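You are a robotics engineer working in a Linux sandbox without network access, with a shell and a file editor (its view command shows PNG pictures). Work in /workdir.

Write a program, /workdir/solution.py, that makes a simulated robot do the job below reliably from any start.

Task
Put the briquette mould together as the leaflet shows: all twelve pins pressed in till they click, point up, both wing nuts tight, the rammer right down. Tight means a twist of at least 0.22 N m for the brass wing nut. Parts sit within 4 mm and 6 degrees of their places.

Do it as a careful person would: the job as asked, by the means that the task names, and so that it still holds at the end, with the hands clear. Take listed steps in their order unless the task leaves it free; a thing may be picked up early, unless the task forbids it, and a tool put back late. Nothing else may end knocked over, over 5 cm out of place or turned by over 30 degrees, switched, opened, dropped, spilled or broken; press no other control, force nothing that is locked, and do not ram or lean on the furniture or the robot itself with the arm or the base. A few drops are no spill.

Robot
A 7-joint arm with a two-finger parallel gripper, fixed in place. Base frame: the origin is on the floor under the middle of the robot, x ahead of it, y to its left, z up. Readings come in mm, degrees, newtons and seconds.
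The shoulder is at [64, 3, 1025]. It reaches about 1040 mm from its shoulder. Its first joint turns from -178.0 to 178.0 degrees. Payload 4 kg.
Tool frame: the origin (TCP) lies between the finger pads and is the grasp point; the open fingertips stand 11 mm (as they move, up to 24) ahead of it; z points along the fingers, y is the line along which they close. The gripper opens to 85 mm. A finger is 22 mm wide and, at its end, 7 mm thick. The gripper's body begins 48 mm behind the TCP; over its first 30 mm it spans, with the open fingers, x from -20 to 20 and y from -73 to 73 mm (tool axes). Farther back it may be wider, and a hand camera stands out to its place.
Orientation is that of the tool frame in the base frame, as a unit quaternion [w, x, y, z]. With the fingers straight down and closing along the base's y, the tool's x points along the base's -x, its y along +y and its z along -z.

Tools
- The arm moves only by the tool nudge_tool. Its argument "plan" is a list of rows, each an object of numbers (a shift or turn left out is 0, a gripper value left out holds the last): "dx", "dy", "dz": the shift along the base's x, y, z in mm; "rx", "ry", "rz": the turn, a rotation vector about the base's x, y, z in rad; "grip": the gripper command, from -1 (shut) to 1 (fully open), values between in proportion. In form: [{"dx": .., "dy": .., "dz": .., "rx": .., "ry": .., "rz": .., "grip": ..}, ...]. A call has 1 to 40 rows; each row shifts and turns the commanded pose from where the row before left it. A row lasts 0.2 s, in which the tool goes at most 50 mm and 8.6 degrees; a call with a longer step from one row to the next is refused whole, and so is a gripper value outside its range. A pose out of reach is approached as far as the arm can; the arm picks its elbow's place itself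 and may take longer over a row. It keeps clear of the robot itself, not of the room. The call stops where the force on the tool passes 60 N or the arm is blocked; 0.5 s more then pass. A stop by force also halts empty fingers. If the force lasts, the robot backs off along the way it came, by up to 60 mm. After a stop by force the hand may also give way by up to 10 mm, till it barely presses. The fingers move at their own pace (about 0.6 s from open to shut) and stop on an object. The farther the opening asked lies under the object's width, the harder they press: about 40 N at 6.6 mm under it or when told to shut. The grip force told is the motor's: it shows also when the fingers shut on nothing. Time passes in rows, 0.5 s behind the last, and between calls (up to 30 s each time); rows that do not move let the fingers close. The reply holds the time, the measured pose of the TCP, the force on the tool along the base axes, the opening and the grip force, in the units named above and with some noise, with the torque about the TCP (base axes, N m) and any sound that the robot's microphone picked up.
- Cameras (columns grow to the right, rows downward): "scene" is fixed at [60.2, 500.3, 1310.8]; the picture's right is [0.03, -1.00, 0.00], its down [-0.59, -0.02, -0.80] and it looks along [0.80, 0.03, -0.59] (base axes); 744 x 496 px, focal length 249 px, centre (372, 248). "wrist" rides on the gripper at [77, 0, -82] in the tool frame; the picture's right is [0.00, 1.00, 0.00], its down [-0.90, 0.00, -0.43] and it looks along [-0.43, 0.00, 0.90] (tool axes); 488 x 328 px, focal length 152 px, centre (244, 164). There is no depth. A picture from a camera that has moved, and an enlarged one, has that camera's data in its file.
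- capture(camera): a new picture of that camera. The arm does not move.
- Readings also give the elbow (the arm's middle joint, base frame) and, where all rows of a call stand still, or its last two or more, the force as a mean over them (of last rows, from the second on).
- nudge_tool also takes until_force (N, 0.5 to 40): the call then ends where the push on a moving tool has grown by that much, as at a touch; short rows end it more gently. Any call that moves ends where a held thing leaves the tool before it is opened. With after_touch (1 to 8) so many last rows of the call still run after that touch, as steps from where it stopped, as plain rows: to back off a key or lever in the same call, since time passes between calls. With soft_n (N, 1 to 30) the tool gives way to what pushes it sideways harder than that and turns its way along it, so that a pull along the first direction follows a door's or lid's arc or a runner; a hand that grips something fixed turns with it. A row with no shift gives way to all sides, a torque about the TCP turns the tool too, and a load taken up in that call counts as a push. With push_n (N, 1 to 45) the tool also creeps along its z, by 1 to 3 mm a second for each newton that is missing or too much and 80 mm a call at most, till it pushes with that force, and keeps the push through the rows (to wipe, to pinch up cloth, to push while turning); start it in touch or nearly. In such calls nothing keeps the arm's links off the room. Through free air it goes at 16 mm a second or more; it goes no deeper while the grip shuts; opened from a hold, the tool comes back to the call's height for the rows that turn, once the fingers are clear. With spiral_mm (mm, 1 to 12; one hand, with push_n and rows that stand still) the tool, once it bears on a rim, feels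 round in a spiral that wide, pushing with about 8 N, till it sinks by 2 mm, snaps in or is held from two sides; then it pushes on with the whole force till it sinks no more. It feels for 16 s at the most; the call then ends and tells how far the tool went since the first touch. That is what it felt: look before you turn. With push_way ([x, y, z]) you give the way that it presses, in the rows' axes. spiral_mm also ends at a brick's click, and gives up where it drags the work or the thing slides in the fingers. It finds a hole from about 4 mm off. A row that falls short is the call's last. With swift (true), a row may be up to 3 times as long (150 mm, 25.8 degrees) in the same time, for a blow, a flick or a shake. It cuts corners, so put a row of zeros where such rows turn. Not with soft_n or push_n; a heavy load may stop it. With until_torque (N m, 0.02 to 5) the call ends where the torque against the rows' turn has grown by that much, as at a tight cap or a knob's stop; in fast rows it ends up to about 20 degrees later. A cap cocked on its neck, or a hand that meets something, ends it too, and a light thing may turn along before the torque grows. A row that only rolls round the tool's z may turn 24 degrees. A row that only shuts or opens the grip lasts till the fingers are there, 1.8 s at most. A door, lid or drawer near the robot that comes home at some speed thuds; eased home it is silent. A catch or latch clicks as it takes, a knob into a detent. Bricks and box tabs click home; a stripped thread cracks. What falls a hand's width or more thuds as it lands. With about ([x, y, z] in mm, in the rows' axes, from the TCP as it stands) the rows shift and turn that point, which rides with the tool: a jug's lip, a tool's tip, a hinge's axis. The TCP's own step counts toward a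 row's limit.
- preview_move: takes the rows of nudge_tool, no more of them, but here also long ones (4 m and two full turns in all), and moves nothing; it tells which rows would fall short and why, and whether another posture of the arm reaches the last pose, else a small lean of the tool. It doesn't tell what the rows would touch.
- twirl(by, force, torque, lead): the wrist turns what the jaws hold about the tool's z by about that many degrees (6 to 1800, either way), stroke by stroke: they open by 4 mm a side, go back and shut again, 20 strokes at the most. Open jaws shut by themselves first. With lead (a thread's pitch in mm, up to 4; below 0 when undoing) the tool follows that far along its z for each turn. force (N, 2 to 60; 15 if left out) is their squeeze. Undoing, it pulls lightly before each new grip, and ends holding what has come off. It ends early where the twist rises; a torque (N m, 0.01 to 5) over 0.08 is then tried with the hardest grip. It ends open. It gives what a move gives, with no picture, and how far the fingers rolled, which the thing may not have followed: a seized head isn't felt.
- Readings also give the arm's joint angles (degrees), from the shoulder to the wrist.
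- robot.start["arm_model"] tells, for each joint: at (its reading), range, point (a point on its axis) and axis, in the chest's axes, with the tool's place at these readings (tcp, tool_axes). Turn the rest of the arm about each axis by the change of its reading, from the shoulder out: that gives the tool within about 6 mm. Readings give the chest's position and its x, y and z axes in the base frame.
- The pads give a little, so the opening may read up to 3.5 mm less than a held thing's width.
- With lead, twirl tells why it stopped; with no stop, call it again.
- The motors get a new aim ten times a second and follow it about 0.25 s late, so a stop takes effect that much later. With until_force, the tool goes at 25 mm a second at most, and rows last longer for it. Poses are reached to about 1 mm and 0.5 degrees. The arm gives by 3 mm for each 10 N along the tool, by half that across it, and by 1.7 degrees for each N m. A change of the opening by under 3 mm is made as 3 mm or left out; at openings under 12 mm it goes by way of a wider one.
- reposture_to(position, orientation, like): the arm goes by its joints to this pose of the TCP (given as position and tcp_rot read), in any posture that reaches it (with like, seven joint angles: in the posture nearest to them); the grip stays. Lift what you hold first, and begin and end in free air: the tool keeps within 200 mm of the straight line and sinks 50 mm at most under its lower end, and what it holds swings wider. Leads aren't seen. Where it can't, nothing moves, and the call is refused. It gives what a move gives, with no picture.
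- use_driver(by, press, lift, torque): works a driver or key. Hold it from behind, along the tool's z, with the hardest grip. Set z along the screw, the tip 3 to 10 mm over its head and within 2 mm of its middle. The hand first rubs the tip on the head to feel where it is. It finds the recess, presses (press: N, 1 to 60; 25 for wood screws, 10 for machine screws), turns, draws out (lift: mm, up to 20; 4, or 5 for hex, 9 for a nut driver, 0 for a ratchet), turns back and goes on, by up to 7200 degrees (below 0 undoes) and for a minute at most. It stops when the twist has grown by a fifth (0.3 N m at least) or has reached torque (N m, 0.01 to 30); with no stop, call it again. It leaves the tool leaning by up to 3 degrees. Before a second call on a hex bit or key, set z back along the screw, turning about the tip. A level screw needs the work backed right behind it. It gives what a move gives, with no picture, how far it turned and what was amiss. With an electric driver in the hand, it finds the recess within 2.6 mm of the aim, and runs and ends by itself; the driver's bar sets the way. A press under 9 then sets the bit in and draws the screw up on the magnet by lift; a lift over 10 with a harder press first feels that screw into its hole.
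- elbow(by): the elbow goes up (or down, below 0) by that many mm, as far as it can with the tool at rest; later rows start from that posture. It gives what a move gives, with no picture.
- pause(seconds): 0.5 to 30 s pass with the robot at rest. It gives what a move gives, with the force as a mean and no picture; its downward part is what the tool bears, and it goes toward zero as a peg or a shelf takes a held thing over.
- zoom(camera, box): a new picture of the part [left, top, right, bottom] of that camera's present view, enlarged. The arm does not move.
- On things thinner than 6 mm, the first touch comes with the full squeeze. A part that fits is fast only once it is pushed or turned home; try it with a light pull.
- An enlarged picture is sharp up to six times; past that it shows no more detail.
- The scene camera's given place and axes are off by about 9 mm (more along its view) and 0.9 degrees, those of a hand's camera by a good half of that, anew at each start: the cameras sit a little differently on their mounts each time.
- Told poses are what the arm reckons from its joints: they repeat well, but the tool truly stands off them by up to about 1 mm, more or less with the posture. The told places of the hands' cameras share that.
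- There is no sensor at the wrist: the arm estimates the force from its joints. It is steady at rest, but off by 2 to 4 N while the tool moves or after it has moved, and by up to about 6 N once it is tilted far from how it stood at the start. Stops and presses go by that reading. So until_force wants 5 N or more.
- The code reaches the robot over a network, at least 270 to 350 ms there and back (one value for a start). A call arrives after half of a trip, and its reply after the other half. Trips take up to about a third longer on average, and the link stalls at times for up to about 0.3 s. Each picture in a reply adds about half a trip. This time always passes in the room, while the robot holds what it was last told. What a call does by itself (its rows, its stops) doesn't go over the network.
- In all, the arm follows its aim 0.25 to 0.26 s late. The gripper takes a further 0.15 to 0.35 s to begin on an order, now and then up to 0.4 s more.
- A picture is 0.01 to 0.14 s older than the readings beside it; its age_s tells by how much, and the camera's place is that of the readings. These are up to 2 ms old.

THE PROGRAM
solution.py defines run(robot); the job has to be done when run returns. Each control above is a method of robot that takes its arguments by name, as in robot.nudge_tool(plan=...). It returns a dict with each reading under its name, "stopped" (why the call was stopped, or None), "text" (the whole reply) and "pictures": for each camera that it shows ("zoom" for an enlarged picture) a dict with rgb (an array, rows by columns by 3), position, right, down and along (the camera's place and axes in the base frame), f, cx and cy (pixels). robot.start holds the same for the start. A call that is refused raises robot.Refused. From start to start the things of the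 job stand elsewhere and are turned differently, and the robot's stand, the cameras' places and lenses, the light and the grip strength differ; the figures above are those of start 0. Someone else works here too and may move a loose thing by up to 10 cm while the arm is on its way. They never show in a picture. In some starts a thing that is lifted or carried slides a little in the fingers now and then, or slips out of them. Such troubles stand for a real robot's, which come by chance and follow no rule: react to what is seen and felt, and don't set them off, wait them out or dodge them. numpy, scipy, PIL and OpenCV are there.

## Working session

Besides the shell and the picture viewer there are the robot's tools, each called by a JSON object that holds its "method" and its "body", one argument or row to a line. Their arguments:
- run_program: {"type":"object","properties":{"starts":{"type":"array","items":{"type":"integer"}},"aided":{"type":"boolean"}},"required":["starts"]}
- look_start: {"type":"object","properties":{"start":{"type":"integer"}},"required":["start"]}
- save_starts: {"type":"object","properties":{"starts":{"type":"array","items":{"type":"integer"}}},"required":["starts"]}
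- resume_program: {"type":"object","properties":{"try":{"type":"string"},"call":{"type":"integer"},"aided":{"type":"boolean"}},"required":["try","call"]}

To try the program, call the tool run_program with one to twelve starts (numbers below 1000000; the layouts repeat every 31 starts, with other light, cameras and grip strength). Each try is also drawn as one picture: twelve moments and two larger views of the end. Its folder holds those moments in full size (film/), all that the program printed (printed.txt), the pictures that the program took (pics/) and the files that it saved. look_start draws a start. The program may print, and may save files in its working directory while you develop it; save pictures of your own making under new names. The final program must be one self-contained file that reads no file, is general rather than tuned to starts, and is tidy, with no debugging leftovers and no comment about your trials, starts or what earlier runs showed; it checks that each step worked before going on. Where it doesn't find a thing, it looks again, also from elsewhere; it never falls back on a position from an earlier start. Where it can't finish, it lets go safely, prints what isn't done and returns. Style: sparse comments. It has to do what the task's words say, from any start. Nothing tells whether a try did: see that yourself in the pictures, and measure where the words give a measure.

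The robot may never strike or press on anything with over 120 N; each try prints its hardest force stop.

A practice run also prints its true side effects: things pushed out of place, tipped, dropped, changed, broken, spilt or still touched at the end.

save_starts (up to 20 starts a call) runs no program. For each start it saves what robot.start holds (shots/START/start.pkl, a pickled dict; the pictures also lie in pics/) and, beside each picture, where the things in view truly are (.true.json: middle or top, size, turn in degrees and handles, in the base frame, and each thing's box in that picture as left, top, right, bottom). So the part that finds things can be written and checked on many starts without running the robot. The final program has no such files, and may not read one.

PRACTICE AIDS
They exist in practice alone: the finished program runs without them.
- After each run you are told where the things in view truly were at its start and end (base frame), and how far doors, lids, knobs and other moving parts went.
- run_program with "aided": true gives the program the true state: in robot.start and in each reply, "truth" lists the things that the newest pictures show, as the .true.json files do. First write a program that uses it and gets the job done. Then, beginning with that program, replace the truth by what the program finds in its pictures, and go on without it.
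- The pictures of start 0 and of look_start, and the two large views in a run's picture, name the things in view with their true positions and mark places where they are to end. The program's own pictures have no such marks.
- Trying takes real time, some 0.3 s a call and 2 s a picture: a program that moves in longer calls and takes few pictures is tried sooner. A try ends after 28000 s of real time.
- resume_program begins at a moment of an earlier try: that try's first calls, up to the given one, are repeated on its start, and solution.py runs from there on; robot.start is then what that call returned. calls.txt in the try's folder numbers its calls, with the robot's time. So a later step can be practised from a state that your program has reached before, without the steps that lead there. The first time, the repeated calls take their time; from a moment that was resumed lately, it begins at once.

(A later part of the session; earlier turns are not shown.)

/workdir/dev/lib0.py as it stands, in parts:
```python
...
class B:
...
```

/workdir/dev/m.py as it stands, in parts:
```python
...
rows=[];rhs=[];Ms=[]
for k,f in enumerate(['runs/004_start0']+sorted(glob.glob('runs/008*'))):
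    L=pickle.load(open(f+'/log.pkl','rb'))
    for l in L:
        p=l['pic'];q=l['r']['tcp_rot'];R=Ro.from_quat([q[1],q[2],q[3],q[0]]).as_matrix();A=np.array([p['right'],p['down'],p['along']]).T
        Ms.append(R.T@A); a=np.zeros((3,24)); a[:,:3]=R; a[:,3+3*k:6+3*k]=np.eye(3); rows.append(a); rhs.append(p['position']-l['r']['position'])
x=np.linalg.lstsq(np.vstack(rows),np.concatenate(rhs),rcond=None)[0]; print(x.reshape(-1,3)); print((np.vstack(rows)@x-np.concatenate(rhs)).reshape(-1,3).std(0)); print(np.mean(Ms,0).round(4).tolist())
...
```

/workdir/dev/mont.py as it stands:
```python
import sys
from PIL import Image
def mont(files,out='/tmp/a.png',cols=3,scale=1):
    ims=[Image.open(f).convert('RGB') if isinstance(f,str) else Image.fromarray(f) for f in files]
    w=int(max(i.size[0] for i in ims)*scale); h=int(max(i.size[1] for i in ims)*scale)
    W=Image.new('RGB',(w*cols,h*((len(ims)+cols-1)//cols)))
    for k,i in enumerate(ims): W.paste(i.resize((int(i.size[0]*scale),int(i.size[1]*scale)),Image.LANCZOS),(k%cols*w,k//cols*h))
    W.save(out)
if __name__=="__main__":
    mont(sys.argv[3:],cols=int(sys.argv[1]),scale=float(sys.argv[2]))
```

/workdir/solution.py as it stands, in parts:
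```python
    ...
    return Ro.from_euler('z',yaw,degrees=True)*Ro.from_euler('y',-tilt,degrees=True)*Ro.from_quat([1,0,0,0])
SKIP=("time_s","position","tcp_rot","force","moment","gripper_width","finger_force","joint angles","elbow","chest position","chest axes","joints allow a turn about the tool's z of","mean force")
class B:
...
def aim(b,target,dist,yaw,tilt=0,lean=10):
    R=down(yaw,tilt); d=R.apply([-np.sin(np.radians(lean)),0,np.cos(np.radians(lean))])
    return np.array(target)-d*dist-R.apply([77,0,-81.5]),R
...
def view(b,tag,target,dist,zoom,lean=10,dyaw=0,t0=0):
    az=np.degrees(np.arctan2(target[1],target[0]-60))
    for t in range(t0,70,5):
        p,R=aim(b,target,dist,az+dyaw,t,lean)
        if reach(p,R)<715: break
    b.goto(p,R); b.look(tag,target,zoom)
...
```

View /tmp/a.png

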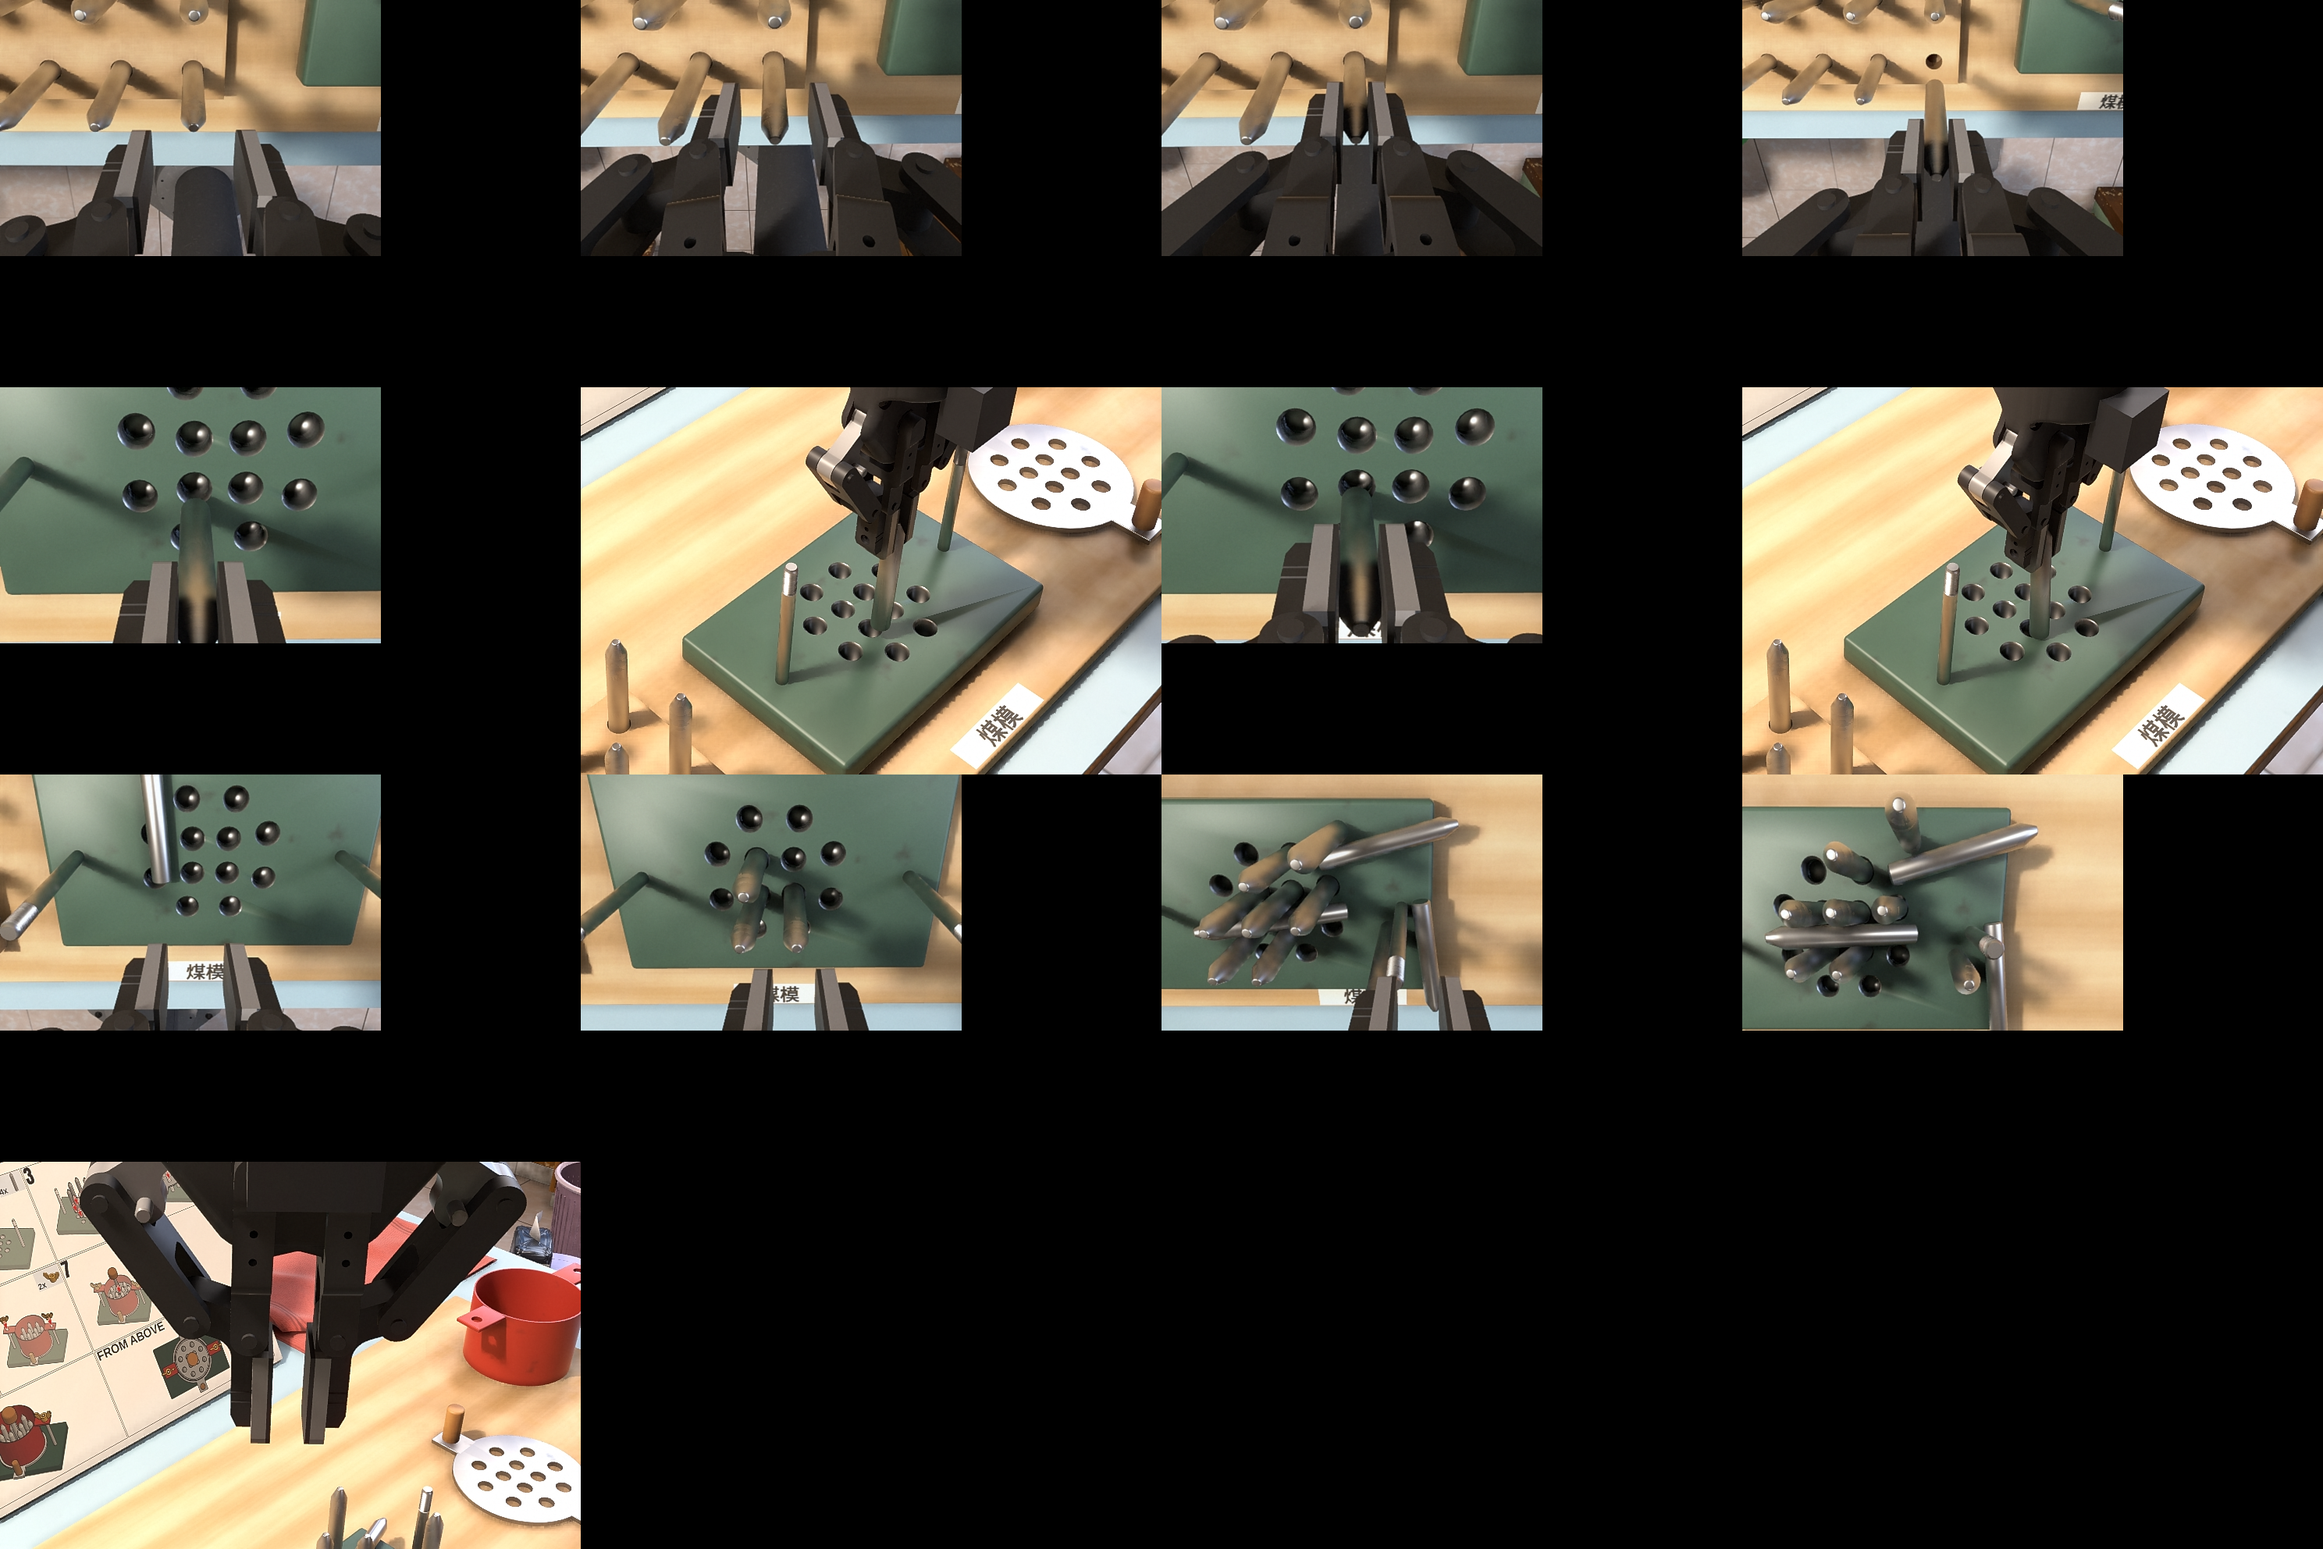

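```bash
mkdir -p /workdir/src && cd /workdir/src && cat > a_geom.py <<'EOF'
"""Assembles the briquette mould: pins, lifter, barrel, wing nuts, rammer. Units: mm, degrees, N."""
import cv2
import numpy as np
from numpy.linalg import inv, norm
from scipy import ndimage
from scipy.optimize import least_squares
from scipy.spatial.transform import Rotation

UP = np.array([0.0, 0.0, 1.0])


class Trouble(Exception):
    """A step could not be done."""


# ---------------------------------------------------------------- poses (4 x 4)

def shift(x=0.0, y=0.0, z=0.0):
    T = np.eye(4)
    T[:3, 3] = x, y, z
    return T


def turn(x=0.0, y=0.0, z=0.0):
    T = np.eye(4)
    T[:3, :3] = Rotation.from_rotvec([x, y, z], degrees=True).as_matrix()
    return T


def stand(p, yaw=0.0):
    return shift(*p) @ turn(z=yaw)


def down(p, yaw, tilt=0.0):
    """Tool pointing down, its x toward yaw, leaning so that it points that way by tilt."""
    return stand(p, yaw) @ turn(y=-tilt) @ turn(x=180)


def apply(T, P):
    return np.asarray(P, float) @ T[:3, :3].T + T[:3, 3]


def moved(T, x):
    """T shifted by x[:3] and turned by x[3:] about its own origin, in the outer axes."""
    M = turn(*x[3:6]) @ T
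    M[:3, 3] = T[:3, 3] + x[:3]
    return M


def between(A, B):
    return np.r_[B[:3, 3] - A[:3, 3], Rotation.from_matrix(B[:3, :3] @ A[:3, :3].T).as_rotvec(degrees=True)]


def heading(v):
    return float(np.degrees(np.arctan2(v[1], v[0])))


def yaw_of(T):
    return heading(T[:, 0])


def lean_of(T):
    return float(np.degrees(np.arccos(np.clip(T[2, 2], -1, 1))))


def wrap(a, period=360.0):
    return (a + period / 2) % period - period / 2


def polar(r, a, z=0.0):
    a = np.radians(a)
    return np.stack(np.broadcast_arrays(r * np.cos(a), r * np.sin(a), z), -1)


def gap(a, b):
    return norm(np.asarray(a)[..., :2] - np.asarray(b)[..., :2], axis=-1)


def box(xs, ys, zs):
    return np.array([[x, y, z] for x in xs for y in ys for z in zs], float)


def tip_ahead(width):
    """How far the fingertips stand ahead of the TCP at this opening."""
    return float(np.sqrt(57.15 ** 2 - (width / 2 - 4.9) ** 2) - 32.5)


EOF
cat > b_view.py <<'EOF'
# ---------------------------------------------------------------- pictures

class View:
    """A picture with its camera's pose. A wrist picture follows the shared mount, which gets calibrated."""

    def __init__(self, pic, tool=None, mount=None, width=85.0):
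        self.rgb = cv2.GaussianBlur(pic["rgb"].astype(np.float32), (0, 0), 0.7)
        self.f, self.centre = pic["f"], np.array([pic["cx"], pic["cy"]]) - 0.5
        self.told = shift(*pic["position"])
        self.told[:3, :3] = Rotation.from_matrix(np.array([pic["right"], pic["down"], pic["along"]]).T).as_matrix()
        self.tool, self.mount = tool, mount
        self.free = np.ones(self.rgb.shape[:2], np.float32)
        if tool is not None:
            self.hide_fingers(width)

    @property
    def pose(self):
        return self.told if self.tool is None else self.tool @ self.mount

    @property
    def eye(self):
        return self.pose[:3, 3]

    def project(self, P, pose=None):
        T = self.pose if pose is None else pose
        c = (np.asarray(P, float) - T[:3, 3]) @ T[:3, :3]
        return self.f * c[..., :2] / np.maximum(c[..., 2:], 1.0) + self.centre

    def on_plane(self, uv, z):
        T = self.pose
        uv = np.asarray(uv, float)
        d = np.concatenate([(uv - self.centre) / self.f, np.ones_like(uv[..., :1])], -1) @ T[:3, :3].T
        return T[:3, 3] + d * (z - T[2, 3]) / np.minimum(d[..., 2:], -1e-3)

    def scale(self, p):
        return self.f / norm(self.eye - p)

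    def hide(self, P):
        cv2.fillConvexPoly(self.free, cv2.convexHull(np.clip(self.project(P), -9e3, 9e3).astype(np.int32)), 0)

    def hide_fingers(self, width):
        tip, w = tip_ahead(width), width / 2
        for s in (-1, 1):
            self.hide(apply(self.tool, box((-12.5, 12.5), (s * (w - 1.5), s * (w + 15)), (tip - 42, tip + 1.5))))
            self.hide(apply(self.tool, box((-21, 21), (s * (w - 2), s * (w + 34)), (tip - 52, tip - 36))))
            self.hide(apply(self.tool, np.r_[box((-21, 21), (s * (w - 2), s * (w + 34)), (tip - 50,)),
                                             box((-21, 21), (0, s * 72), (-65,))]))

    def sample(self, image, uv):
        uv = np.clip(uv, -9e3, 9e3).astype(np.float32)
        flat = uv.reshape(uv.shape[0], -1, 2)
        out = cv2.remap(image, flat[..., 0], flat[..., 1], cv2.INTER_LINEAR, borderMode=cv2.BORDER_CONSTANT)
        return out.reshape(uv.shape[:-1] + image.shape[2:])

    def plan(self, centre, half, step):
        """The picture redrawn from straight above on the level of centre: colours, validity, places."""
        g = np.arange(-half, half + step / 2, step)
        P = np.stack(np.broadcast_arrays(centre[0] + g[None, :], centre[1] + g[:, None], centre[2]), -1)
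        uv = self.project(P)
        blur = 0.4 * step * self.scale(centre)
        rgb = cv2.GaussianBlur(self.rgb, (0, 0), blur) if blur > 0.7 else self.rgb
        return self.sample(rgb, uv), self.sample(self.free, uv) > 0.99, P


def greenness(rgb):
    return (rgb[..., 1] - rgb[..., 0]) / (rgb[..., 1] + rgb[..., 0] + 60)


def redness(rgb):
    return (rgb[..., 0] - 2 * rgb[..., 1] + rgb[..., 2]) / (rgb[..., 0] + 30)


def brassiness(rgb):
    return (rgb[..., 1] - rgb[..., 2]) / (np.maximum(rgb[..., 0], rgb[..., 1]) + 12)


class Shape:
    """Edges of a part as seen from above: points with the level direction that leads off the part."""
    TOP, FAR, NEAR = 0, 1, 2

    def __init__(self, tint=None):
        self.tint = tint
        self.P, self.out, self.kind, self.rods = np.zeros((0, 3)), np.zeros((0, 3)), np.zeros(0), []

    def add(self, P, out, kind):
        self.P, self.out = np.r_[self.P, P], np.r_[self.out, np.broadcast_to(out, P.shape)]
        self.kind = np.r_[self.kind, np.full(len(P), kind)]

    def ring(self, c, r, kind=TOP, hole=False, keep=None):
        out = polar(1.0, np.linspace(0, 360, int(np.clip(2.2 * r, 18, 110)), endpoint=False))
        if keep is not None:
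            out = out[keep(r * out)]
        self.add(np.asarray(c) + r * out, -out if hole else out, kind)

    def line(self, a, b, kind=TOP):
        """An edge that has the part on its left."""
        a, b = np.array(a, float), np.array(b, float)
        self.add(np.linspace(a, b, int(norm(b - a) / 3) + 2), np.cross(b - a, UP) / norm(b - a), kind)

    def rod(self, c, r, z0, z1, sides=True):
        self.rods.append((np.asarray(c, float)[:2], r, z0, z1, sides))

    def seen_from(self, eye):
        facing = ((eye - self.P) * self.out).sum(1) > 0
        keep = (self.kind == self.TOP) | ((self.kind == self.NEAR) == facing)
        P, out = self.P[keep], self.out[keep]
        along = np.cross(UP, out)
        for c, r, z0, z1, sides in self.rods:
            far = gap(eye, c)
            if sides and far > 3 * r:
                z = np.linspace(z0 + 2, z1 - 2, int((z1 - z0) / 3) + 1)
                for s in (-1, 1):
                    o = np.tile(polar(1.0, heading(eye[:2] - c) + s * np.degrees(np.arccos(r / far))), (len(z), 1))
                    P, out = np.r_[P, np.r_[c, 0] + r * o + z[:, None] * UP], np.r_[out, o]
                    along = np.r_[along, np.tile(UP, (len(z), 1))]
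        clear = np.ones(len(P), bool)
        d = eye - P
        for c, r, z0, z1, _ in self.rods:
            t = ((c - P[:, :2]) * d[:, :2]).sum(1) / ((d[:, :2] ** 2).sum(1) + 1e-9)
            lo, hi = np.maximum((z0 - P[:, 2]) / d[:, 2], 0), (z1 - P[:, 2]) / d[:, 2]
            nearest = gap(P + np.clip(t, lo, hi)[:, None] * d, c)
            clear &= (hi < 1e-3) | (nearest > np.where(gap(P, c) > r + 0.1, r + 0.7, r - 0.1))
        return P[clear], along[clear], out[clear]


def find_edges(view, shape, T, span):
    """Looks across each edge of the shape, span mm either way: its points, their normals and finds in the picture."""
    P, along, out = shape.seen_from(apply(inv(T), view.eye))
    uv = view.project(apply(T, P))
    t = view.project(apply(T, P + along)) - uv
    t /= norm(t, axis=1)[:, None] + 1e-9
    n = t[:, ::-1] * [1, -1]
    n *= np.where(((view.project(apply(T, P + out)) - uv) * n).sum(1) < 0, -1, 1)[:, None]
    reach = max(span * view.scale(T[:3, 3]), 2.0)
    s = np.arange(-int(reach) - 2, int(reach) + 3.0)
    grid = uv[:, None, None] + s[:, None, None] * n[:, None, None] + np.array([-1.5, 0, 1.5])[:, None] * t[:, None, None]
    if not len(P):
        return P, n, uv, np.zeros(0)
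    ok = view.sample(view.free, grid).min((1, 2)) > 0.99
    line = view.sample(view.rgb, grid).mean(2)
    if shape.tint:
        line = shape.tint(line)
        step = np.maximum(line[:, :-2] - line[:, 2:], 0)
    else:
        step = norm(line[:, :-2] - line[:, 2:], axis=2) / (line[:, 1:-1].sum(2) + 90)
    s, rows = s[1:-1], np.arange(len(P))
    peak = (step[:, 1:-1] >= step[:, :-2]) & (step[:, 1:-1] >= step[:, 2:])
    k = 1 + np.argmax(peak * np.sqrt(step[:, 1:-1]) * np.exp(-0.5 * (s[1:-1] / reach) ** 2), 1)
    a, b, c = step[rows, k - 1], step[rows, k], step[rows, k + 1]
    at = s[k] + np.clip(0.5 * (a - c) / np.minimum(a - 2 * b + c, -1e-9), -0.5, 0.5)
    weight = np.clip(b / 0.025 - 0.4, 0, 1) * peak[rows, k - 1]
    return P[ok], n[ok], (uv + at[:, None] * n)[ok], weight[ok]


def edge_errors(view, found, T, pose=None):
    P, n, uv, _ = found
    return ((view.project(apply(T, P), pose) - uv) * n).sum(1) / view.scale(T[:3, 3])


def descend(errors, weights, prior, x, width, rounds=4):
    """Robust least squares: errors(x) beyond width count for nothing, x is held to 0 within prior."""
    for _ in range(rounds):
        e = errors(x)
        J = np.stack([(errors(x + 0.01 * d) - e) / 0.01 for d in np.eye(len(x))], 1)
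        w = weights * np.clip(1 - (e / width) ** 2, 0, 1) ** 2
        hold = 1.0 / np.asarray(prior, float) ** 2
        x = x - np.linalg.solve(J.T @ (w[:, None] * J) + np.diag(hold), J.T @ (w * e) + hold * x)
    return x


RESTING = (30, 30, 0.3, 0.1, 0.1, 30)
FREE = (30, 30, 10, 10, 10, 30)


def fit(views, shape, T0, prior=RESTING, spans=(5, 3, 1.5, 1)):
    """The pose near T0 at which the shape's edges lie on the pictures', and the share of them that do."""
    x = np.zeros(6)
    for span in spans:
        found = [find_edges(v, shape, moved(T0, x), span) for v in views]
        weights = np.concatenate([f[3] for f in found])
        if len(weights) < 12:
            return T0, 0.0

        def errors(y):
            T = moved(T0, y)
            return np.concatenate([edge_errors(v, f, T) for v, f in zip(views, found)])
        x = descend(errors, weights, prior, x, 1.2 * span)
    close = max(0.45, 0.7 / min(v.scale(T0[:3, 3]) for v in views))
    return moved(T0, x), float((weights * (abs(errors(x)) < close)).mean())


def calibrate(views, shape, T0, mount):
    """Corrects the camera's mount, in place, so that all views agree on one pose of the shape."""
    told, x = mount.copy(), np.zeros(12)
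    each = [fit([v], shape, T0, (30, 30, 10, 1, 1, 30), (9, 6, 4, 2.5, 1.5))[0] for v in views]
    for width in (30, 3, 1.5, 1, 0.7):
        found = [find_edges(v, shape, T, 1.2) for v, T in zip(views, each)]

        def errors(y):
            T, M = moved(T0, y[:6]), moved(told, y[6:])
            return np.concatenate([edge_errors(v, f, T, v.tool @ M) for v, f in zip(views, found)])
        weights = np.concatenate([f[3] for f in found])
        x = descend(errors, weights, (50, 50, 50, 0.05, 0.05, 30, 5, 5, 1, 1, 1, 1), x, width)
        if width < 30:
            mount[:] = moved(told, x[6:])
            each = [moved(T0, x[:6])] * len(views)
    return each[0], float((weights * (abs(errors(x)) < 0.6)).mean())


EOF
cat > c_parts.py <<'EOF'
# ---------------------------------------------------------------- the parts

HOLES = np.r_[polar(15.0, 45 + 90 * np.arange(4)), polar(36.0, 22.5 + 45 * np.arange(8))]
BASE_SIZE = (196.0, 128.0, 20.0)
STUD_AT, STUD_TOP = 80.0, 93.0
PIN_LENGTH, PIN_DEPTH = 85.0, 16.0


def base_shape(filled=()):
    """Origin in the middle of the top face, x through the studs."""
    s = Shape(greenness)
    for k, c in enumerate(HOLES):
        if k in filled:
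            s.rod(c, 7.0, 0, PIN_LENGTH - PIN_DEPTH, sides=False)
        else:
            s.ring(c, 7.3, hole=True)
    for side in (0, 180):
        R = turn(z=side)
        s.rod(apply(R, [STUD_AT, 0, 0]), 4.5, 0, STUD_TOP, sides=False)
        for z, inset, kind in ((-0.5, 0.0, s.FAR), (-BASE_SIZE[2], 0.0, s.NEAR)):
            x, y = BASE_SIZE[0] / 2 - inset, BASE_SIZE[1] / 2 - inset
            s.line(*apply(R, [[x, 6 - y, z], [x, y - 6, z]]), kind)
            s.line(*apply(R, [[x - 6, y, z], [6 - x, y, z]]), kind)
    return s


EOF
cat > ../dev/off.py <<'EOF'
# offline helpers: loads the sources, turns old logs into Views
import sys,glob,pickle,numpy as np,cv2
sys.path.insert(0,'/workdir/dev')
from mont import mont
np.set_printoptions(precision=2,suppress=True,linewidth=200)
for _f in sorted(glob.glob('/workdir/src/[a-y]_*.py')): exec(compile(open(_f).read(),_f,'exec'))
M0=shift(77,0,-82); M0[:3,:3]=Rotation.from_matrix([[0,-0.9028,-0.430],[1,0,0],[0,-0.430,0.9028]]).as_matrix()
def oldviews(f):
    L=pickle.load(open(f,'rb')); mount=M0.copy(); out=[]
    for l in L:
        v=View(l['pic']); tool=v.told@inv(M0); b=tool[:3,3]-l['r']['position']; out.append((l,tool,b))
    b=np.mean([o[2] for o in out],0); V=[]
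    for l,tool,_ in out:
        tool[:3,3]-=b; v=View(l['pic'],tool,mount,l['r']['gripper_width']); v.tag=l['tag']; v.truth=l['z'].get('truth'); V.append(v)
    return V,mount
def draw(v,shape=None,T=None,k=2,span=None):
    im=cv2.resize(np.clip(v.rgb*(0.6+0.4*v.free[...,None]),0,255).astype(np.uint8),None,fx=k,fy=k,interpolation=cv2.INTER_CUBIC)
    if shape is not None:
        P=shape.seen_from(apply(inv(T),v.eye))[0]
        for u in v.project(apply(T,P)): cv2.circle(im,tuple(np.clip(((u+.5)*k-.5)*16,-1e6,1e6).astype(int)),18,(255,0,255),-1,cv2.LINE_AA,4)
    return im
def ortho(v,T,half,ppm=4,grid=10):
    g=(np.arange(int(2*half*ppm))+.5)/ppm-half; U,W=np.meshgrid(g,-g)
    o=np.clip(v.sample(v.rgb,v.project(apply(T,np.stack([U,W,0*U],-1)))),0,255).astype(np.uint8).copy()
    for a in range(-int(half)//grid*grid,int(half)+1,grid):
        for b in range(-int(half)//grid*grid,int(half)+1,grid): cv2.circle(o,(int((a+half)*ppm),int((half-b)*ppm)),2 if a%(5*grid)==0 and b%(5*grid)==0 else 1,(255,0,255),-1)
    return o
def tr(v,name): return [t for t in v.truth if name in t['name']]
def pp(T): return '%s yaw %.1f lean %.1f'%(T[:3,3].round(2),yaw_of(T),lean_of(T))
EOF
cd /workdir && cat > /tmp/t1.py <<'EOF'
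exec(open('/workdir/dev/off.py').read())
import time
ims=[]
for f in ['runs/004_start0']+sorted(glob.glob('runs/008*')):
    V,mount=oldviews(f+'/log.pkl'); B=[v for v in V if v.tag=='base']
    c=np.mean([p['centre'] for p in tr(V[0],'pin')],0) if V[0].truth else np.array([404,551,0])
    T0=stand([c[0]+238.5*.7071,c[1]-228.9*.7071,767],-45)
    t=time.time(); sh=base_shape(); T,q=calibrate(B,sh,T0,mount); print(f[5:],pp(T),T0[:2,3],round(q,2),between(M0,mount),round(time.time()-t,2))
    # residual by edge class
    E={}
    for v in B:
        fo=find_edges(v,sh,T,2); e=edge_errors(v,fo,T); P=fo[0]
        for nm,m in dict(hole=norm(P,axis=1)<50,farx=(abs(P[:,0])>95)&(P[:,2]>-5),fary=(abs(P[:,1])>62)&(P[:,2]>-5),nearx=(abs(P[:,0])>95)&(P[:,2]<-5),neary=(abs(P[:,1])>62)&(P[:,2]<-5)).items(): E.setdefault(nm,[]).extend(e[m&(fo[3]>.5)])
    print('    ',{k:(len(e),round(float(np.median(e)),2),round(float(np.subtract(*np.percentile(e,[75,25]))),2)) for k,e in E.items() if len(e)})
    ims.append(draw(B[0],sh,T,1))
mont(ims,cols=4)
EOF
python /tmp/t1.py
```

```text
004_start0 [572.14 388.69 763.14] yaw -44.8 lean 0.0 [572.64 389.14] 0.54 [ 1.61 -1.24 -0.09 -0.2  -0.67 -0.02] 0.13
     {'hole': (635, -0.42, 0.86), 'farx': (210, -0.08, 0.18), 'fary': (395, 0.25, 1.03)}
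008_start1 [501.16 318.14 767.07] yaw -45.1 lean 0.0 [501.56 318.39] 0.57 [11.41 -1.62 -0.09  0.69 -1.51  0.1 ] 0.1
     {'hole': (518, -0.25, 0.82), 'farx': (116, -0.96, 0.66), 'fary': (282, 0.2, 0.53), 'neary': (63, -0.03, 0.07)}
008_start15 [466.37 424.06 772.5 ] yaw -45.1 lean 0.0 [466.06 424.39] 0.67 [-6.05  7.88 -0.12  0.88 -0.46 -0.26] 0.1
     {'hole': (613, -0.14, 0.58), 'farx': (120, -0.02, 0.13), 'fary': (282, 0.96, 1.01)}
008_start16 [430.26 459.27 766.68] yaw -45.4 lean 0.0 [430.73 459.81] 0.69 [ 4.53  3.6  -0.11 -0.15 -0.96  0.12] 0.09
     {'hole': (576, -0.11, 0.46), 'farx': (113, -0.02, 0.14), 'fary': (281, 0.87, 0.72), 'neary': (63, -0.17, 0.06)}
008_start19 [607.84 353.18 764.95] yaw -44.6 lean 0.0 [607.56 353.81] 0.58 [ 7.17  5.26 -0.08  0.16 -1.67 -0.22] 0.09
     {'hole': (595, -0.34, 0.9), 'farx': (118, -0.76, 0.81), 'fary': (283, 0.22, 0.57), 'neary': (63, -0.02, 0.07)}
008_start4 [395.93 424.83 765.94] yaw -44.9 lean 0.0 [395.39 424.39] 0.55 [-1.45  0.09 -0.12 -0.48 -0.03  0.08] 0.1
     {'hole': (462, 0.04, 1.46), 'farx': (82, -0.21, 1.15), 'fary': (344, 0.05, 0.14)}
008_start8 [607.65 354.21 781.61] yaw -45.0 lean 0.0 [607.56 353.81] 0.57 [ 0.42  3.44 -0.1   0.49 -0.3  -0.04] 0.09
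     {'hole': (588, -0.27, 0.92), 'farx': (101, -0.03, 0.18), 'fary': (336, 0.49, 0.93)}
```

View /tmp/a.png

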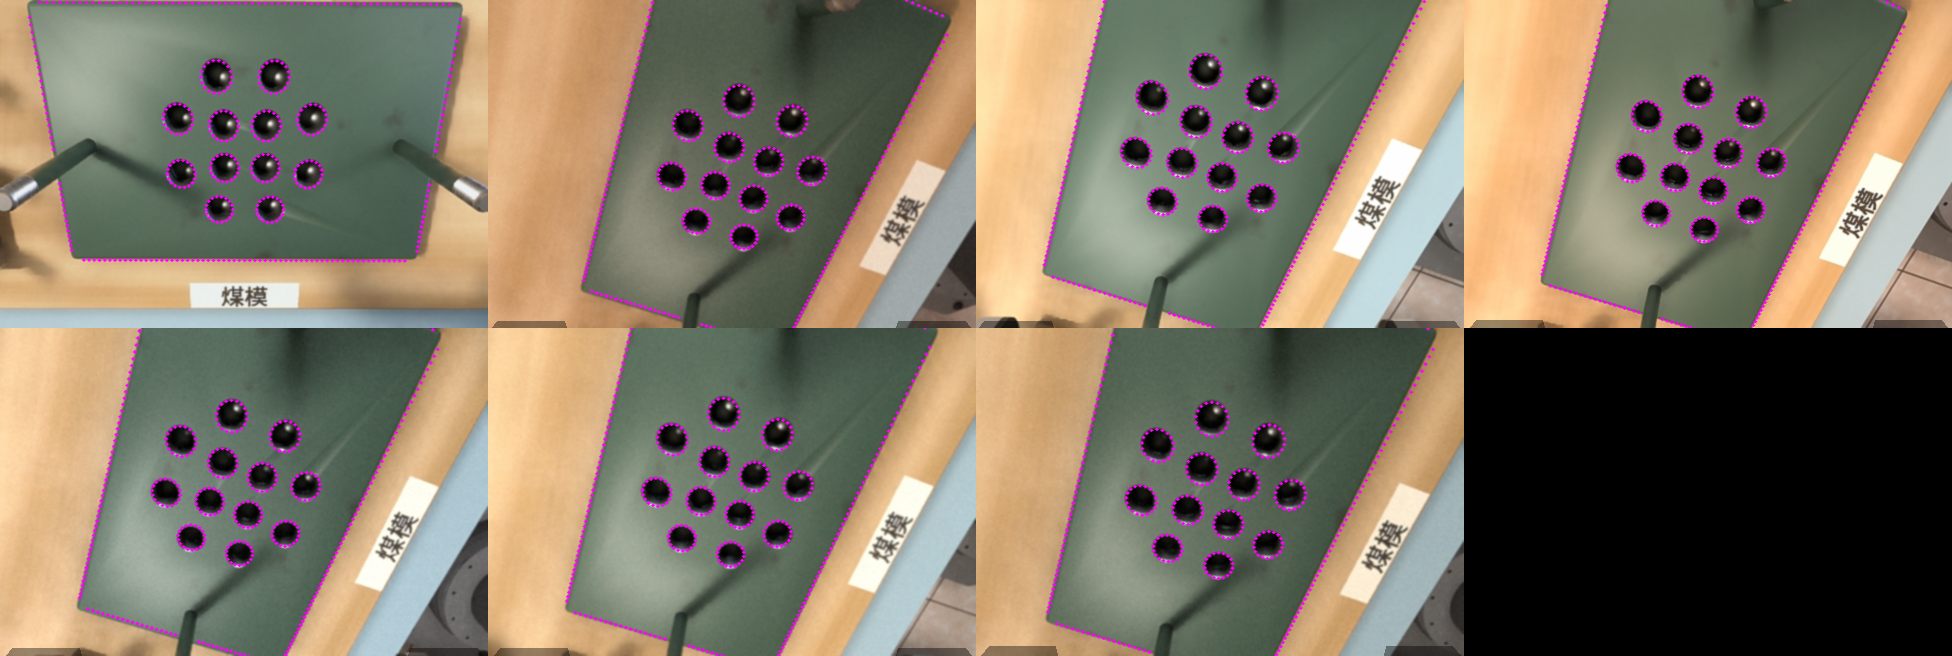

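```bash
cd /workdir && cat > /tmp/t1.py <<'EOF'
exec(open('/workdir/dev/off.py').read())
ims=[]
def holes(r=7.3):
    s=Shape()
    for c in HOLES: s.ring(c,r,hole=True)
    return s
for f in ['runs/004_start0']+sorted(glob.glob('runs/008*')):
    V,mount=oldviews(f+'/log.pkl'); B=[v for v in V if v.tag=='base']
    c=np.mean([p['centre'] for p in tr(V[0],'pin')],0) if V[0].truth else np.array([404,551,0])
    T0=stand([c[0]+238.5*.7071,c[1]-228.9*.7071,767],-45)
    sh=base_shape(); T,q=calibrate(B,sh,T0,mount); T,q=calibrate(B,holes(),T,mount); print(f[5:],pp(T),round(q,2),between(M0,mount))
    E={}
    for tint in (greenness,None):
      sh.tint=tint
      for v in B:
        fo=find_edges(v,sh,T,2); e=edge_errors(v,fo,T); P=fo[0]
        for nm,m in dict(hole=norm(P,axis=1)<50,farx=(abs(P[:,0])>95)&(P[:,2]>-5),fary=(abs(P[:,1])>62)&(P[:,2]>-5),nearx=(abs(P[:,0])>95)&(P[:,2]<-5),neary=(abs(P[:,1])>62)&(P[:,2]<-5)).items(): E.setdefault(nm+('g' if tint else ''),[]).extend(e[m&(fo[3]>.5)])
    print('    ',{k:(round(float(np.median(e)),2),round(float(np.subtract(*np.percentile(e,[75,25]))),2)) for k,e in E.items() if len(e)})
    if 'start0' in f: ims.append(ortho([v for v in V if v.tag=='base6'][0],T,30,8,5))
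    elif len(ims)<4: ims.append(ortho(B[0],T,30,8,5))
mont(ims,cols=4)
EOF
python /tmp/t1.py
```

```text
004_start0 [572.91 388.91 761.16] yaw -45.0 lean 0.0 0.62 [ 2.5  -0.65 -0.17 -0.05 -0.75 -0.01]
     {'holeg': (-0.54, 0.87), 'farxg': (-0.92, 0.69), 'faryg': (0.05, 0.4), 'hole': (-0.45, 0.71), 'farx': (-0.74, 0.7), 'fary': (-0.28, 0.51)}
008_start1 [501.58 318.34 765.35] yaw -45.1 lean 0.0 0.52 [12.8  -1.85 -0.15  0.65 -1.66  0.12]
     {'holeg': (-0.2, 1.23), 'farxg': (-1.54, 0.62), 'faryg': (-0.25, 0.69), 'nearyg': (-0.33, 0.11), 'hole': (-0.53, 0.87), 'farx': (-0.15, 0.69), 'fary': (-0.68, 0.74), 'neary': (-0.73, 0.05)}
008_start15 [466.26 424.44 773.13] yaw -45.1 lean 0.0 0.66 [-5.67  7.79 -0.19  0.92 -0.63 -0.29]
     {'holeg': (-0.18, 0.73), 'farxg': (0.07, 0.24), 'faryg': (0.76, 0.44), 'hole': (-0.34, 0.91), 'farx': (-0.14, 0.35), 'fary': (0.4, 0.39)}
008_start16 [430.07 459.76 767.64] yaw -45.4 lean 0.0 0.72 [ 4.06  2.67 -0.2  -0.32 -0.93  0.12]
     {'holeg': (-0.08, 0.63), 'farxg': (0.27, 0.72), 'faryg': (0.93, 0.28), 'nearyg': (0.42, 0.06), 'hole': (-0.33, 0.74), 'farx': (0.35, 0.75), 'fary': (0.53, 0.28), 'neary': (0.06, 0.09)}
008_start19 [607.86 353.2  763.71] yaw -44.6 lean 0.0 0.54 [ 8.5   5.12 -0.14  0.17 -1.92 -0.2 ]
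     {'holeg': (-0.25, 1.17), 'farxg': (-1.19, 0.76), 'faryg': (-0.18, 0.62), 'nearyg': (-0.23, 0.14), 'hole': (-0.54, 0.85), 'farx': (-0.86, 1.39), 'fary': (-0.59, 0.67), 'neary': (-0.64, 0.05)}
008_start4 [396.39 424.64 766.82] yaw -44.9 lean 0.0 0.53 [ 0.46 -1.31 -0.19 -0.78 -0.32  0.13]
     {'holeg': (-0.34, 1.13), 'farxg': (-0.44, 1.17), 'faryg': (0.27, 0.44), 'hole': (-0.52, 0.87), 'farx': (-0.68, 0.56), 'fary': (-0.15, 0.41)}
008_start8 [608.35 353.83 779.21] yaw -45.0 lean 0.0 0.55 [ 3.06  4.51 -0.17  0.67 -0.76 -0.04]
     {'holeg': (-0.14, 1.29), 'farxg': (-1.72, 1.24), 'faryg': (-0.32, 0.36), 'hole': (-0.55, 0.79), 'farx': (-1.0, 0.26), 'fary': (-0.69, 0.41)}
```

View /tmp/a.png

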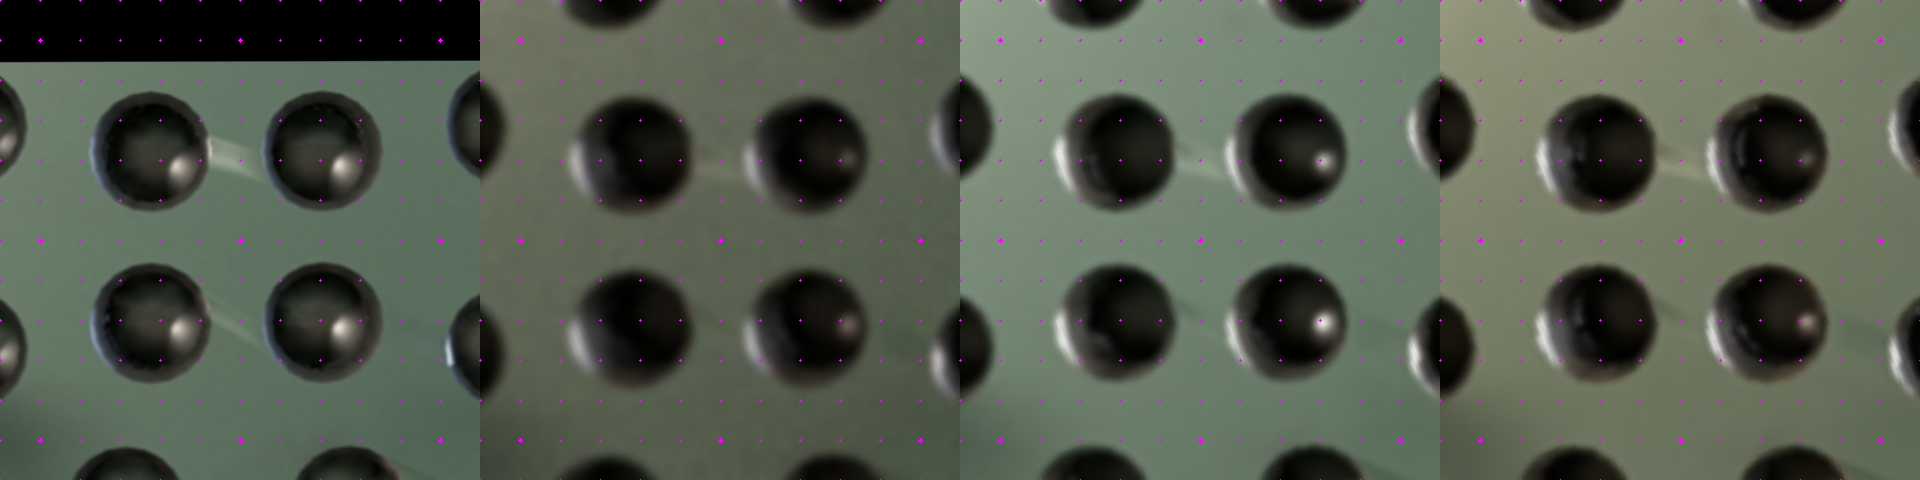

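```bash
cd /workdir && cat > src/e_arm.py <<'EOF'
# ---------------------------------------------------------------- the arm

WRIST_BACK, WRIST_REACH = 309.7, 722.0


class Arm:
    """Moves the tool between poses and takes pictures. aim is the pose last commanded."""

    def __init__(self, robot):
        self.robot, self.reply = robot, robot.start
        self.shoulder = np.array(robot.start["chest position"]) + [60.0, 0.0, 0.0]
        self.aim = self.pose
        self.wide = robot.start["pictures"]["wrist"]
        self.told_mount = inv(self.pose) @ View(self.wide).told
        self.mount = self.told_mount.copy()
        self.heard = ""

    @property
    def pose(self):
        T = shift(*self.reply["position"])
        T[:3, :3] = Rotation.from_quat(np.roll(self.reply["tcp_rot"], -1)).as_matrix()
        return T

    @property
    def width(self):
        return self.reply["gripper_width"]

    def azimuth(self, p):
        return heading(np.asarray(p)[:2] - self.shoulder[:2])

    def stretch(self, T):
        """How far the wrist would be beyond its reach."""
        return norm(apply(T, [0, 0, -WRIST_BACK]) - self.shoulder) - WRIST_REACH

    def within_reach(self, T):
        wrist = apply(T, [0, 0, -WRIST_BACK]) - self.shoulder
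        over = norm(wrist[:2]) - np.sqrt(max((WRIST_REACH + 6) ** 2 - wrist[2] ** 2, 0))
        return shift(*(-max(over, 0) * wrist[:2] / norm(wrist[:2]))) @ T

    def roll_of(self, T):
        """The tool's yaw, unwrapped the way that the last joint can turn."""
        az = self.azimuth(T[:3, 3])
        return az + wrap(heading(T[:, 1]) + 90 - az)

    def path(self, A, B, step, angle):
        ya, yb = self.roll_of(A), self.roll_of(B)
        level = turn(z=-ya) @ A
        lean = between(level, turn(z=-yb) @ B)[3:]
        way = B[:3, 3] - A[:3, 3]
        n = int(max(norm(way) / step, (abs(yb - ya) + norm(lean)) / angle)) + 1
        out = []
        for s in np.arange(1, n + 1) / n:
            T = turn(z=ya + s * (yb - ya)) @ turn(*(s * lean)) @ level
            T[:3, 3] = A[:3, 3] + s * way
            out.append(self.within_reach(T) if norm(way) > 25 else T)
        return out

    def run(self, poses, width=None, **stops):
        """Sends the poses as rows. True if the tool was stopped on the way."""
        self.heard = ""
        for k in range(0, len(poses), 40):
            chunk, start = poses[k:k + 40], self.aim
            steps = [between(a, b) for a, b in zip([start] + chunk, chunk)]
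            rows = [dict(zip(("dx", "dy", "dz", "rx", "ry", "rz"), np.r_[d[:3], np.radians(d[3:])].tolist())) for d in steps]
            if width is not None:
                rows[0]["grip"] = float(np.clip(width / 42.5 - 1, -1, 1))
            self.reply = self.robot.nudge_tool(plan=rows, **stops)
            self.heard += str(self.reply.get("heard") or "")
            self.aim = chunk[-1]
            if self.reply["stopped"] or "out of reach" in self.reply["text"]:
                self.aim = self.stopped_at([start] + chunk) if stops else self.pose
                return True
        return False

    def stopped_at(self, poses):
        """The place on the commanded way that is nearest to where the tool stands."""
        here = self.pose
        fine = [moved(a, s * between(a, b)) for a, b in zip(poses, poses[1:]) for s in np.linspace(0, 1, 11)]
        return min(fine, key=lambda T: norm(between(T, here)))

    def move(self, *goals, width=None, step=45.0, angle=7.5, still=0, **stops):
        poses, at = [], self.aim
        for goal in goals:
            poses += poses[-1:] + self.path(at, goal, step, angle)
            at = poses[-1]
        return self.run(poses + poses[-1:] * still, width, **stops)

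    def settle(self):
        """In free air the tool stands where it was sent; takes that up again after a contact."""
        error = between(self.aim, self.pose)
        if norm(error[:3]) > 2.5 or norm(error[3:]) > 1.5:
            self.aim = self.pose

    def rise(self, by, width=None, step=30.0):
        self.move(shift(z=by) @ self.aim, width=width, step=step, still=1)
        self.settle()

    def grip(self, width):
        self.run([self.aim] * 2, width)
        return self.width

    def touch(self, depth, force=7.0, step=4.0):
        """Goes down by depth at most. True if it met something."""
        return self.move(shift(z=-depth) @ self.aim, step=step, until_force=force)

    def reposture(self, T):
        az = self.azimuth(T[:3, 3])
        q = np.roll(Rotation.from_matrix(T[:3, :3]).as_quat(), 1)
        self.reply = self.robot.reposture_to(position=T[:3, 3].tolist(), orientation=q.tolist(),
                                             like=[az, 20, 0, 80, 0, 80, self.roll_of(T) - az])
        self.aim = T

    def look(self, target=None, radius=None):
        """A wrist picture, enlarged so that it just holds a ball of that radius about the target."""
        if target is None:
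            pic = self.robot.capture(camera="wrist")["pictures"]["wrist"]
        else:
            wide = View(self.wide, self.pose, self.mount)
            size = np.array(wide.free.shape[::-1], float)
            uv = wide.project(np.asarray(target) + radius * (wide.pose[:3, :2] @ polar(1.0, np.arange(0, 360, 30))[:, :2].T).T)
            half = size / 2 * np.clip((np.ptp(uv, axis=0) / size).max(), 1 / 6, 1)
            mid = np.clip((uv.min(0) + uv.max(0)) / 2, half, size - half)
            pic = self.robot.zoom(camera="wrist", box=np.r_[mid - half, mid + half].round().astype(int).tolist())["pictures"]["zoom"]
        tool = View(pic).told @ inv(self.told_mount)
        tool[:3, 3] = self.reply["position"]
        return View(pic, tool, self.mount, self.width)

    def viewpoint(self, target, floor, side=0.0, lean=0.0):
        """A pose for looking at the target with the fingertips at the height floor.

        side turns the view away from the robot's direction, lean slants it outward."""
        yaw = self.azimuth(target) + side
        for extra in np.arange(0, 60, 4.0):
            for tilt in np.arange(max(lean + extra - 10, 0), lean + extra + 27, 4.0):
                T = down([0, 0, 0], yaw, tilt)
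                T[2, 3] = floor + 24
                eye = (T @ self.mount)[:3, 3]
                T[:2, 3] = target[:2] - eye[:2] - polar((eye[2] - target[2]) * np.tan(np.radians(lean + extra)), yaw)[:2]
                if self.stretch(T) < 0:
                    return T
        return self.within_reach(T)


EOF
cat > dev/wrap.py <<'EOF'
# ---- dev only
import pickle,traceback
np.set_printoptions(precision=1,suppress=True,linewidth=200)
LOG=[];TXT=[];STATE={}
def note(*a): TXT.append('[%d %.0f] '%(Spy.n,Spy.t)+' '.join(str(np.round(x,2)) if isinstance(x,(float,np.ndarray)) else str(x) for x in a))
class Spy:
    n=0;t=0;truth=None;calls=[]
    def __init__(s,rb): s.rb=rb; s.start=rb.start; s.Refused=rb.Refused; Spy.truth=rb.start.get('truth')
    def __getattr__(s,name):
        def f(**kw):
            r=getattr(s.rb,name)(**kw); Spy.n+=1; Spy.t=r.get('time_s',Spy.t); Spy.truth=r.get('truth',Spy.truth)
            Spy.calls.append((Spy.n,name,kw,{k:v for k,v in r.items() if k!='pictures'})); return r
        return f
_vi=View.__init__
_look=Arm.look
def look(s,*a,**k):
    keep={}
    def vi(v,pic,*b,**c): keep['pic']=pic; _vi(v,pic,*b,**c)
    View.__init__=vi; v=_look(s,*a,**k); View.__init__=_vi
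    import sys; fr=sys._getframe(1); tag=STATE.pop('tag',None) or fr.f_code.co_name+'/'+fr.f_back.f_code.co_name
    p=dict(keep['pic']); p['rgb']=cv2.imencode('.png',p['rgb'])[1]
    LOG.append(dict(n=Spy.n,tag=tag,pic=p,tool=v.tool,width=s.width,mount=s.mount.copy(),truth=Spy.truth)); STATE['mount']=s.mount
    return v
Arm.look=look
def pp(T): return '%s y%.1f l%.1f'%(T[:3,3].round(1),yaw_of(T),lean_of(T))
def truth(name,near=None,r=60): return [(t['centre'],t['yaw'],t['tilt']) for t in Spy.truth or [] if name in t['name'] and (near is None or gap(t['centre'],near)<r)]
def guarded(body,robot):
    try: body(Spy(robot))
    except Exception: note(traceback.format_exc()); print(traceback.format_exc()[-600:])
    finally:
        pickle.dump(dict(views=LOG,calls=Spy.calls,state=STATE),open('log.pkl','wb')); open('notes.txt','w').write('\n'.join(TXT)+'\n')
EOF
cat > dev/survey.py <<'EOF'
def body(robot):
    a=Arm(robot)
    T={t["name"].split()[-1]:np.array(t["centre"],float) for t in robot.start["truth"]}
    rack=np.mean([t["centre"] for t in robot.start["truth"] if "pin" in t["name"]],0)
    B=stand([rack[0]+238.5*.7071,rack[1]-228.9*.7071,767],-45); c=B[:3,3]; az=a.azimuth(c); STATE['B']=B
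    def see(tag,*x): STATE['tag']=tag; return a.look(*x)
    a.reposture(a.viewpoint(c,930,0,-15)); a.move(a.aim,width=0,still=2); see('over',c,200)
    for h,ys in ((190,(0,-110,110)),(95,(110,0,-110))):
        for y in ys:
            a.move(down(c+[0,0,h],az+y),still=2); see('cal',c,95)
    a.move(down(c+[0,0,45],az)); a.touch(35,7,2); STATE['touch']=a.pose[2,3]; note('touch',a.pose[:3,3],a.aim[:3,3],a.reply['force'],a.width)
    a.rise(130,85)
    r=np.r_[rack[:2],832]
    a.move(a.viewpoint(r,900),still=2); see('rack',r,115)
    for side,lean in ((0,0),(-40,20)):
        a.move(a.viewpoint(T['rammer']-[0,0,48],910,side,lean+15),still=2); see('rammer',T['rammer']-[0,0,30],90 if side else 170)
    for u,v in ((0,130),(260,60),(400,-30)):
        p=apply(B,[u,v,-20]); a.move(a.viewpoint(p,930),still=2); see('area',p,230)
    for nm,dz,rad in (('lifter',-16,100),('barrel',20,110),('nut',0,30)):
        for side,lean in ((0,-15),(40,25))+(((-50,25),) if nm=='nut' else ()):
            p=T[nm]+[0,0,dz]; a.move(a.viewpoint(p,880,side,lean),still=2); see(nm,p,rad)
def run(robot): guarded(body,robot)
EOF
cat > dev/build.sh <<'EOF'
# build.sh [dev script]: sources + dev wrapper + script -> solution.py ; no argument: the final program
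cd /workdir
if [ -z "$1" ]; then cat src/[a-z]_*.py | grep -v '# dev$' > solution.py; else cat src/[a-y]_*.py dev/wrap.py $1 > solution.py; fi
python -m py_compile solution.py && wc -l solution.py
EOF
sh dev/build.sh dev/survey.py; df -h /workdir | tail -1
```

```text
518 solution.py
/dev/vda        252G  1.6G   80G   2% /
```

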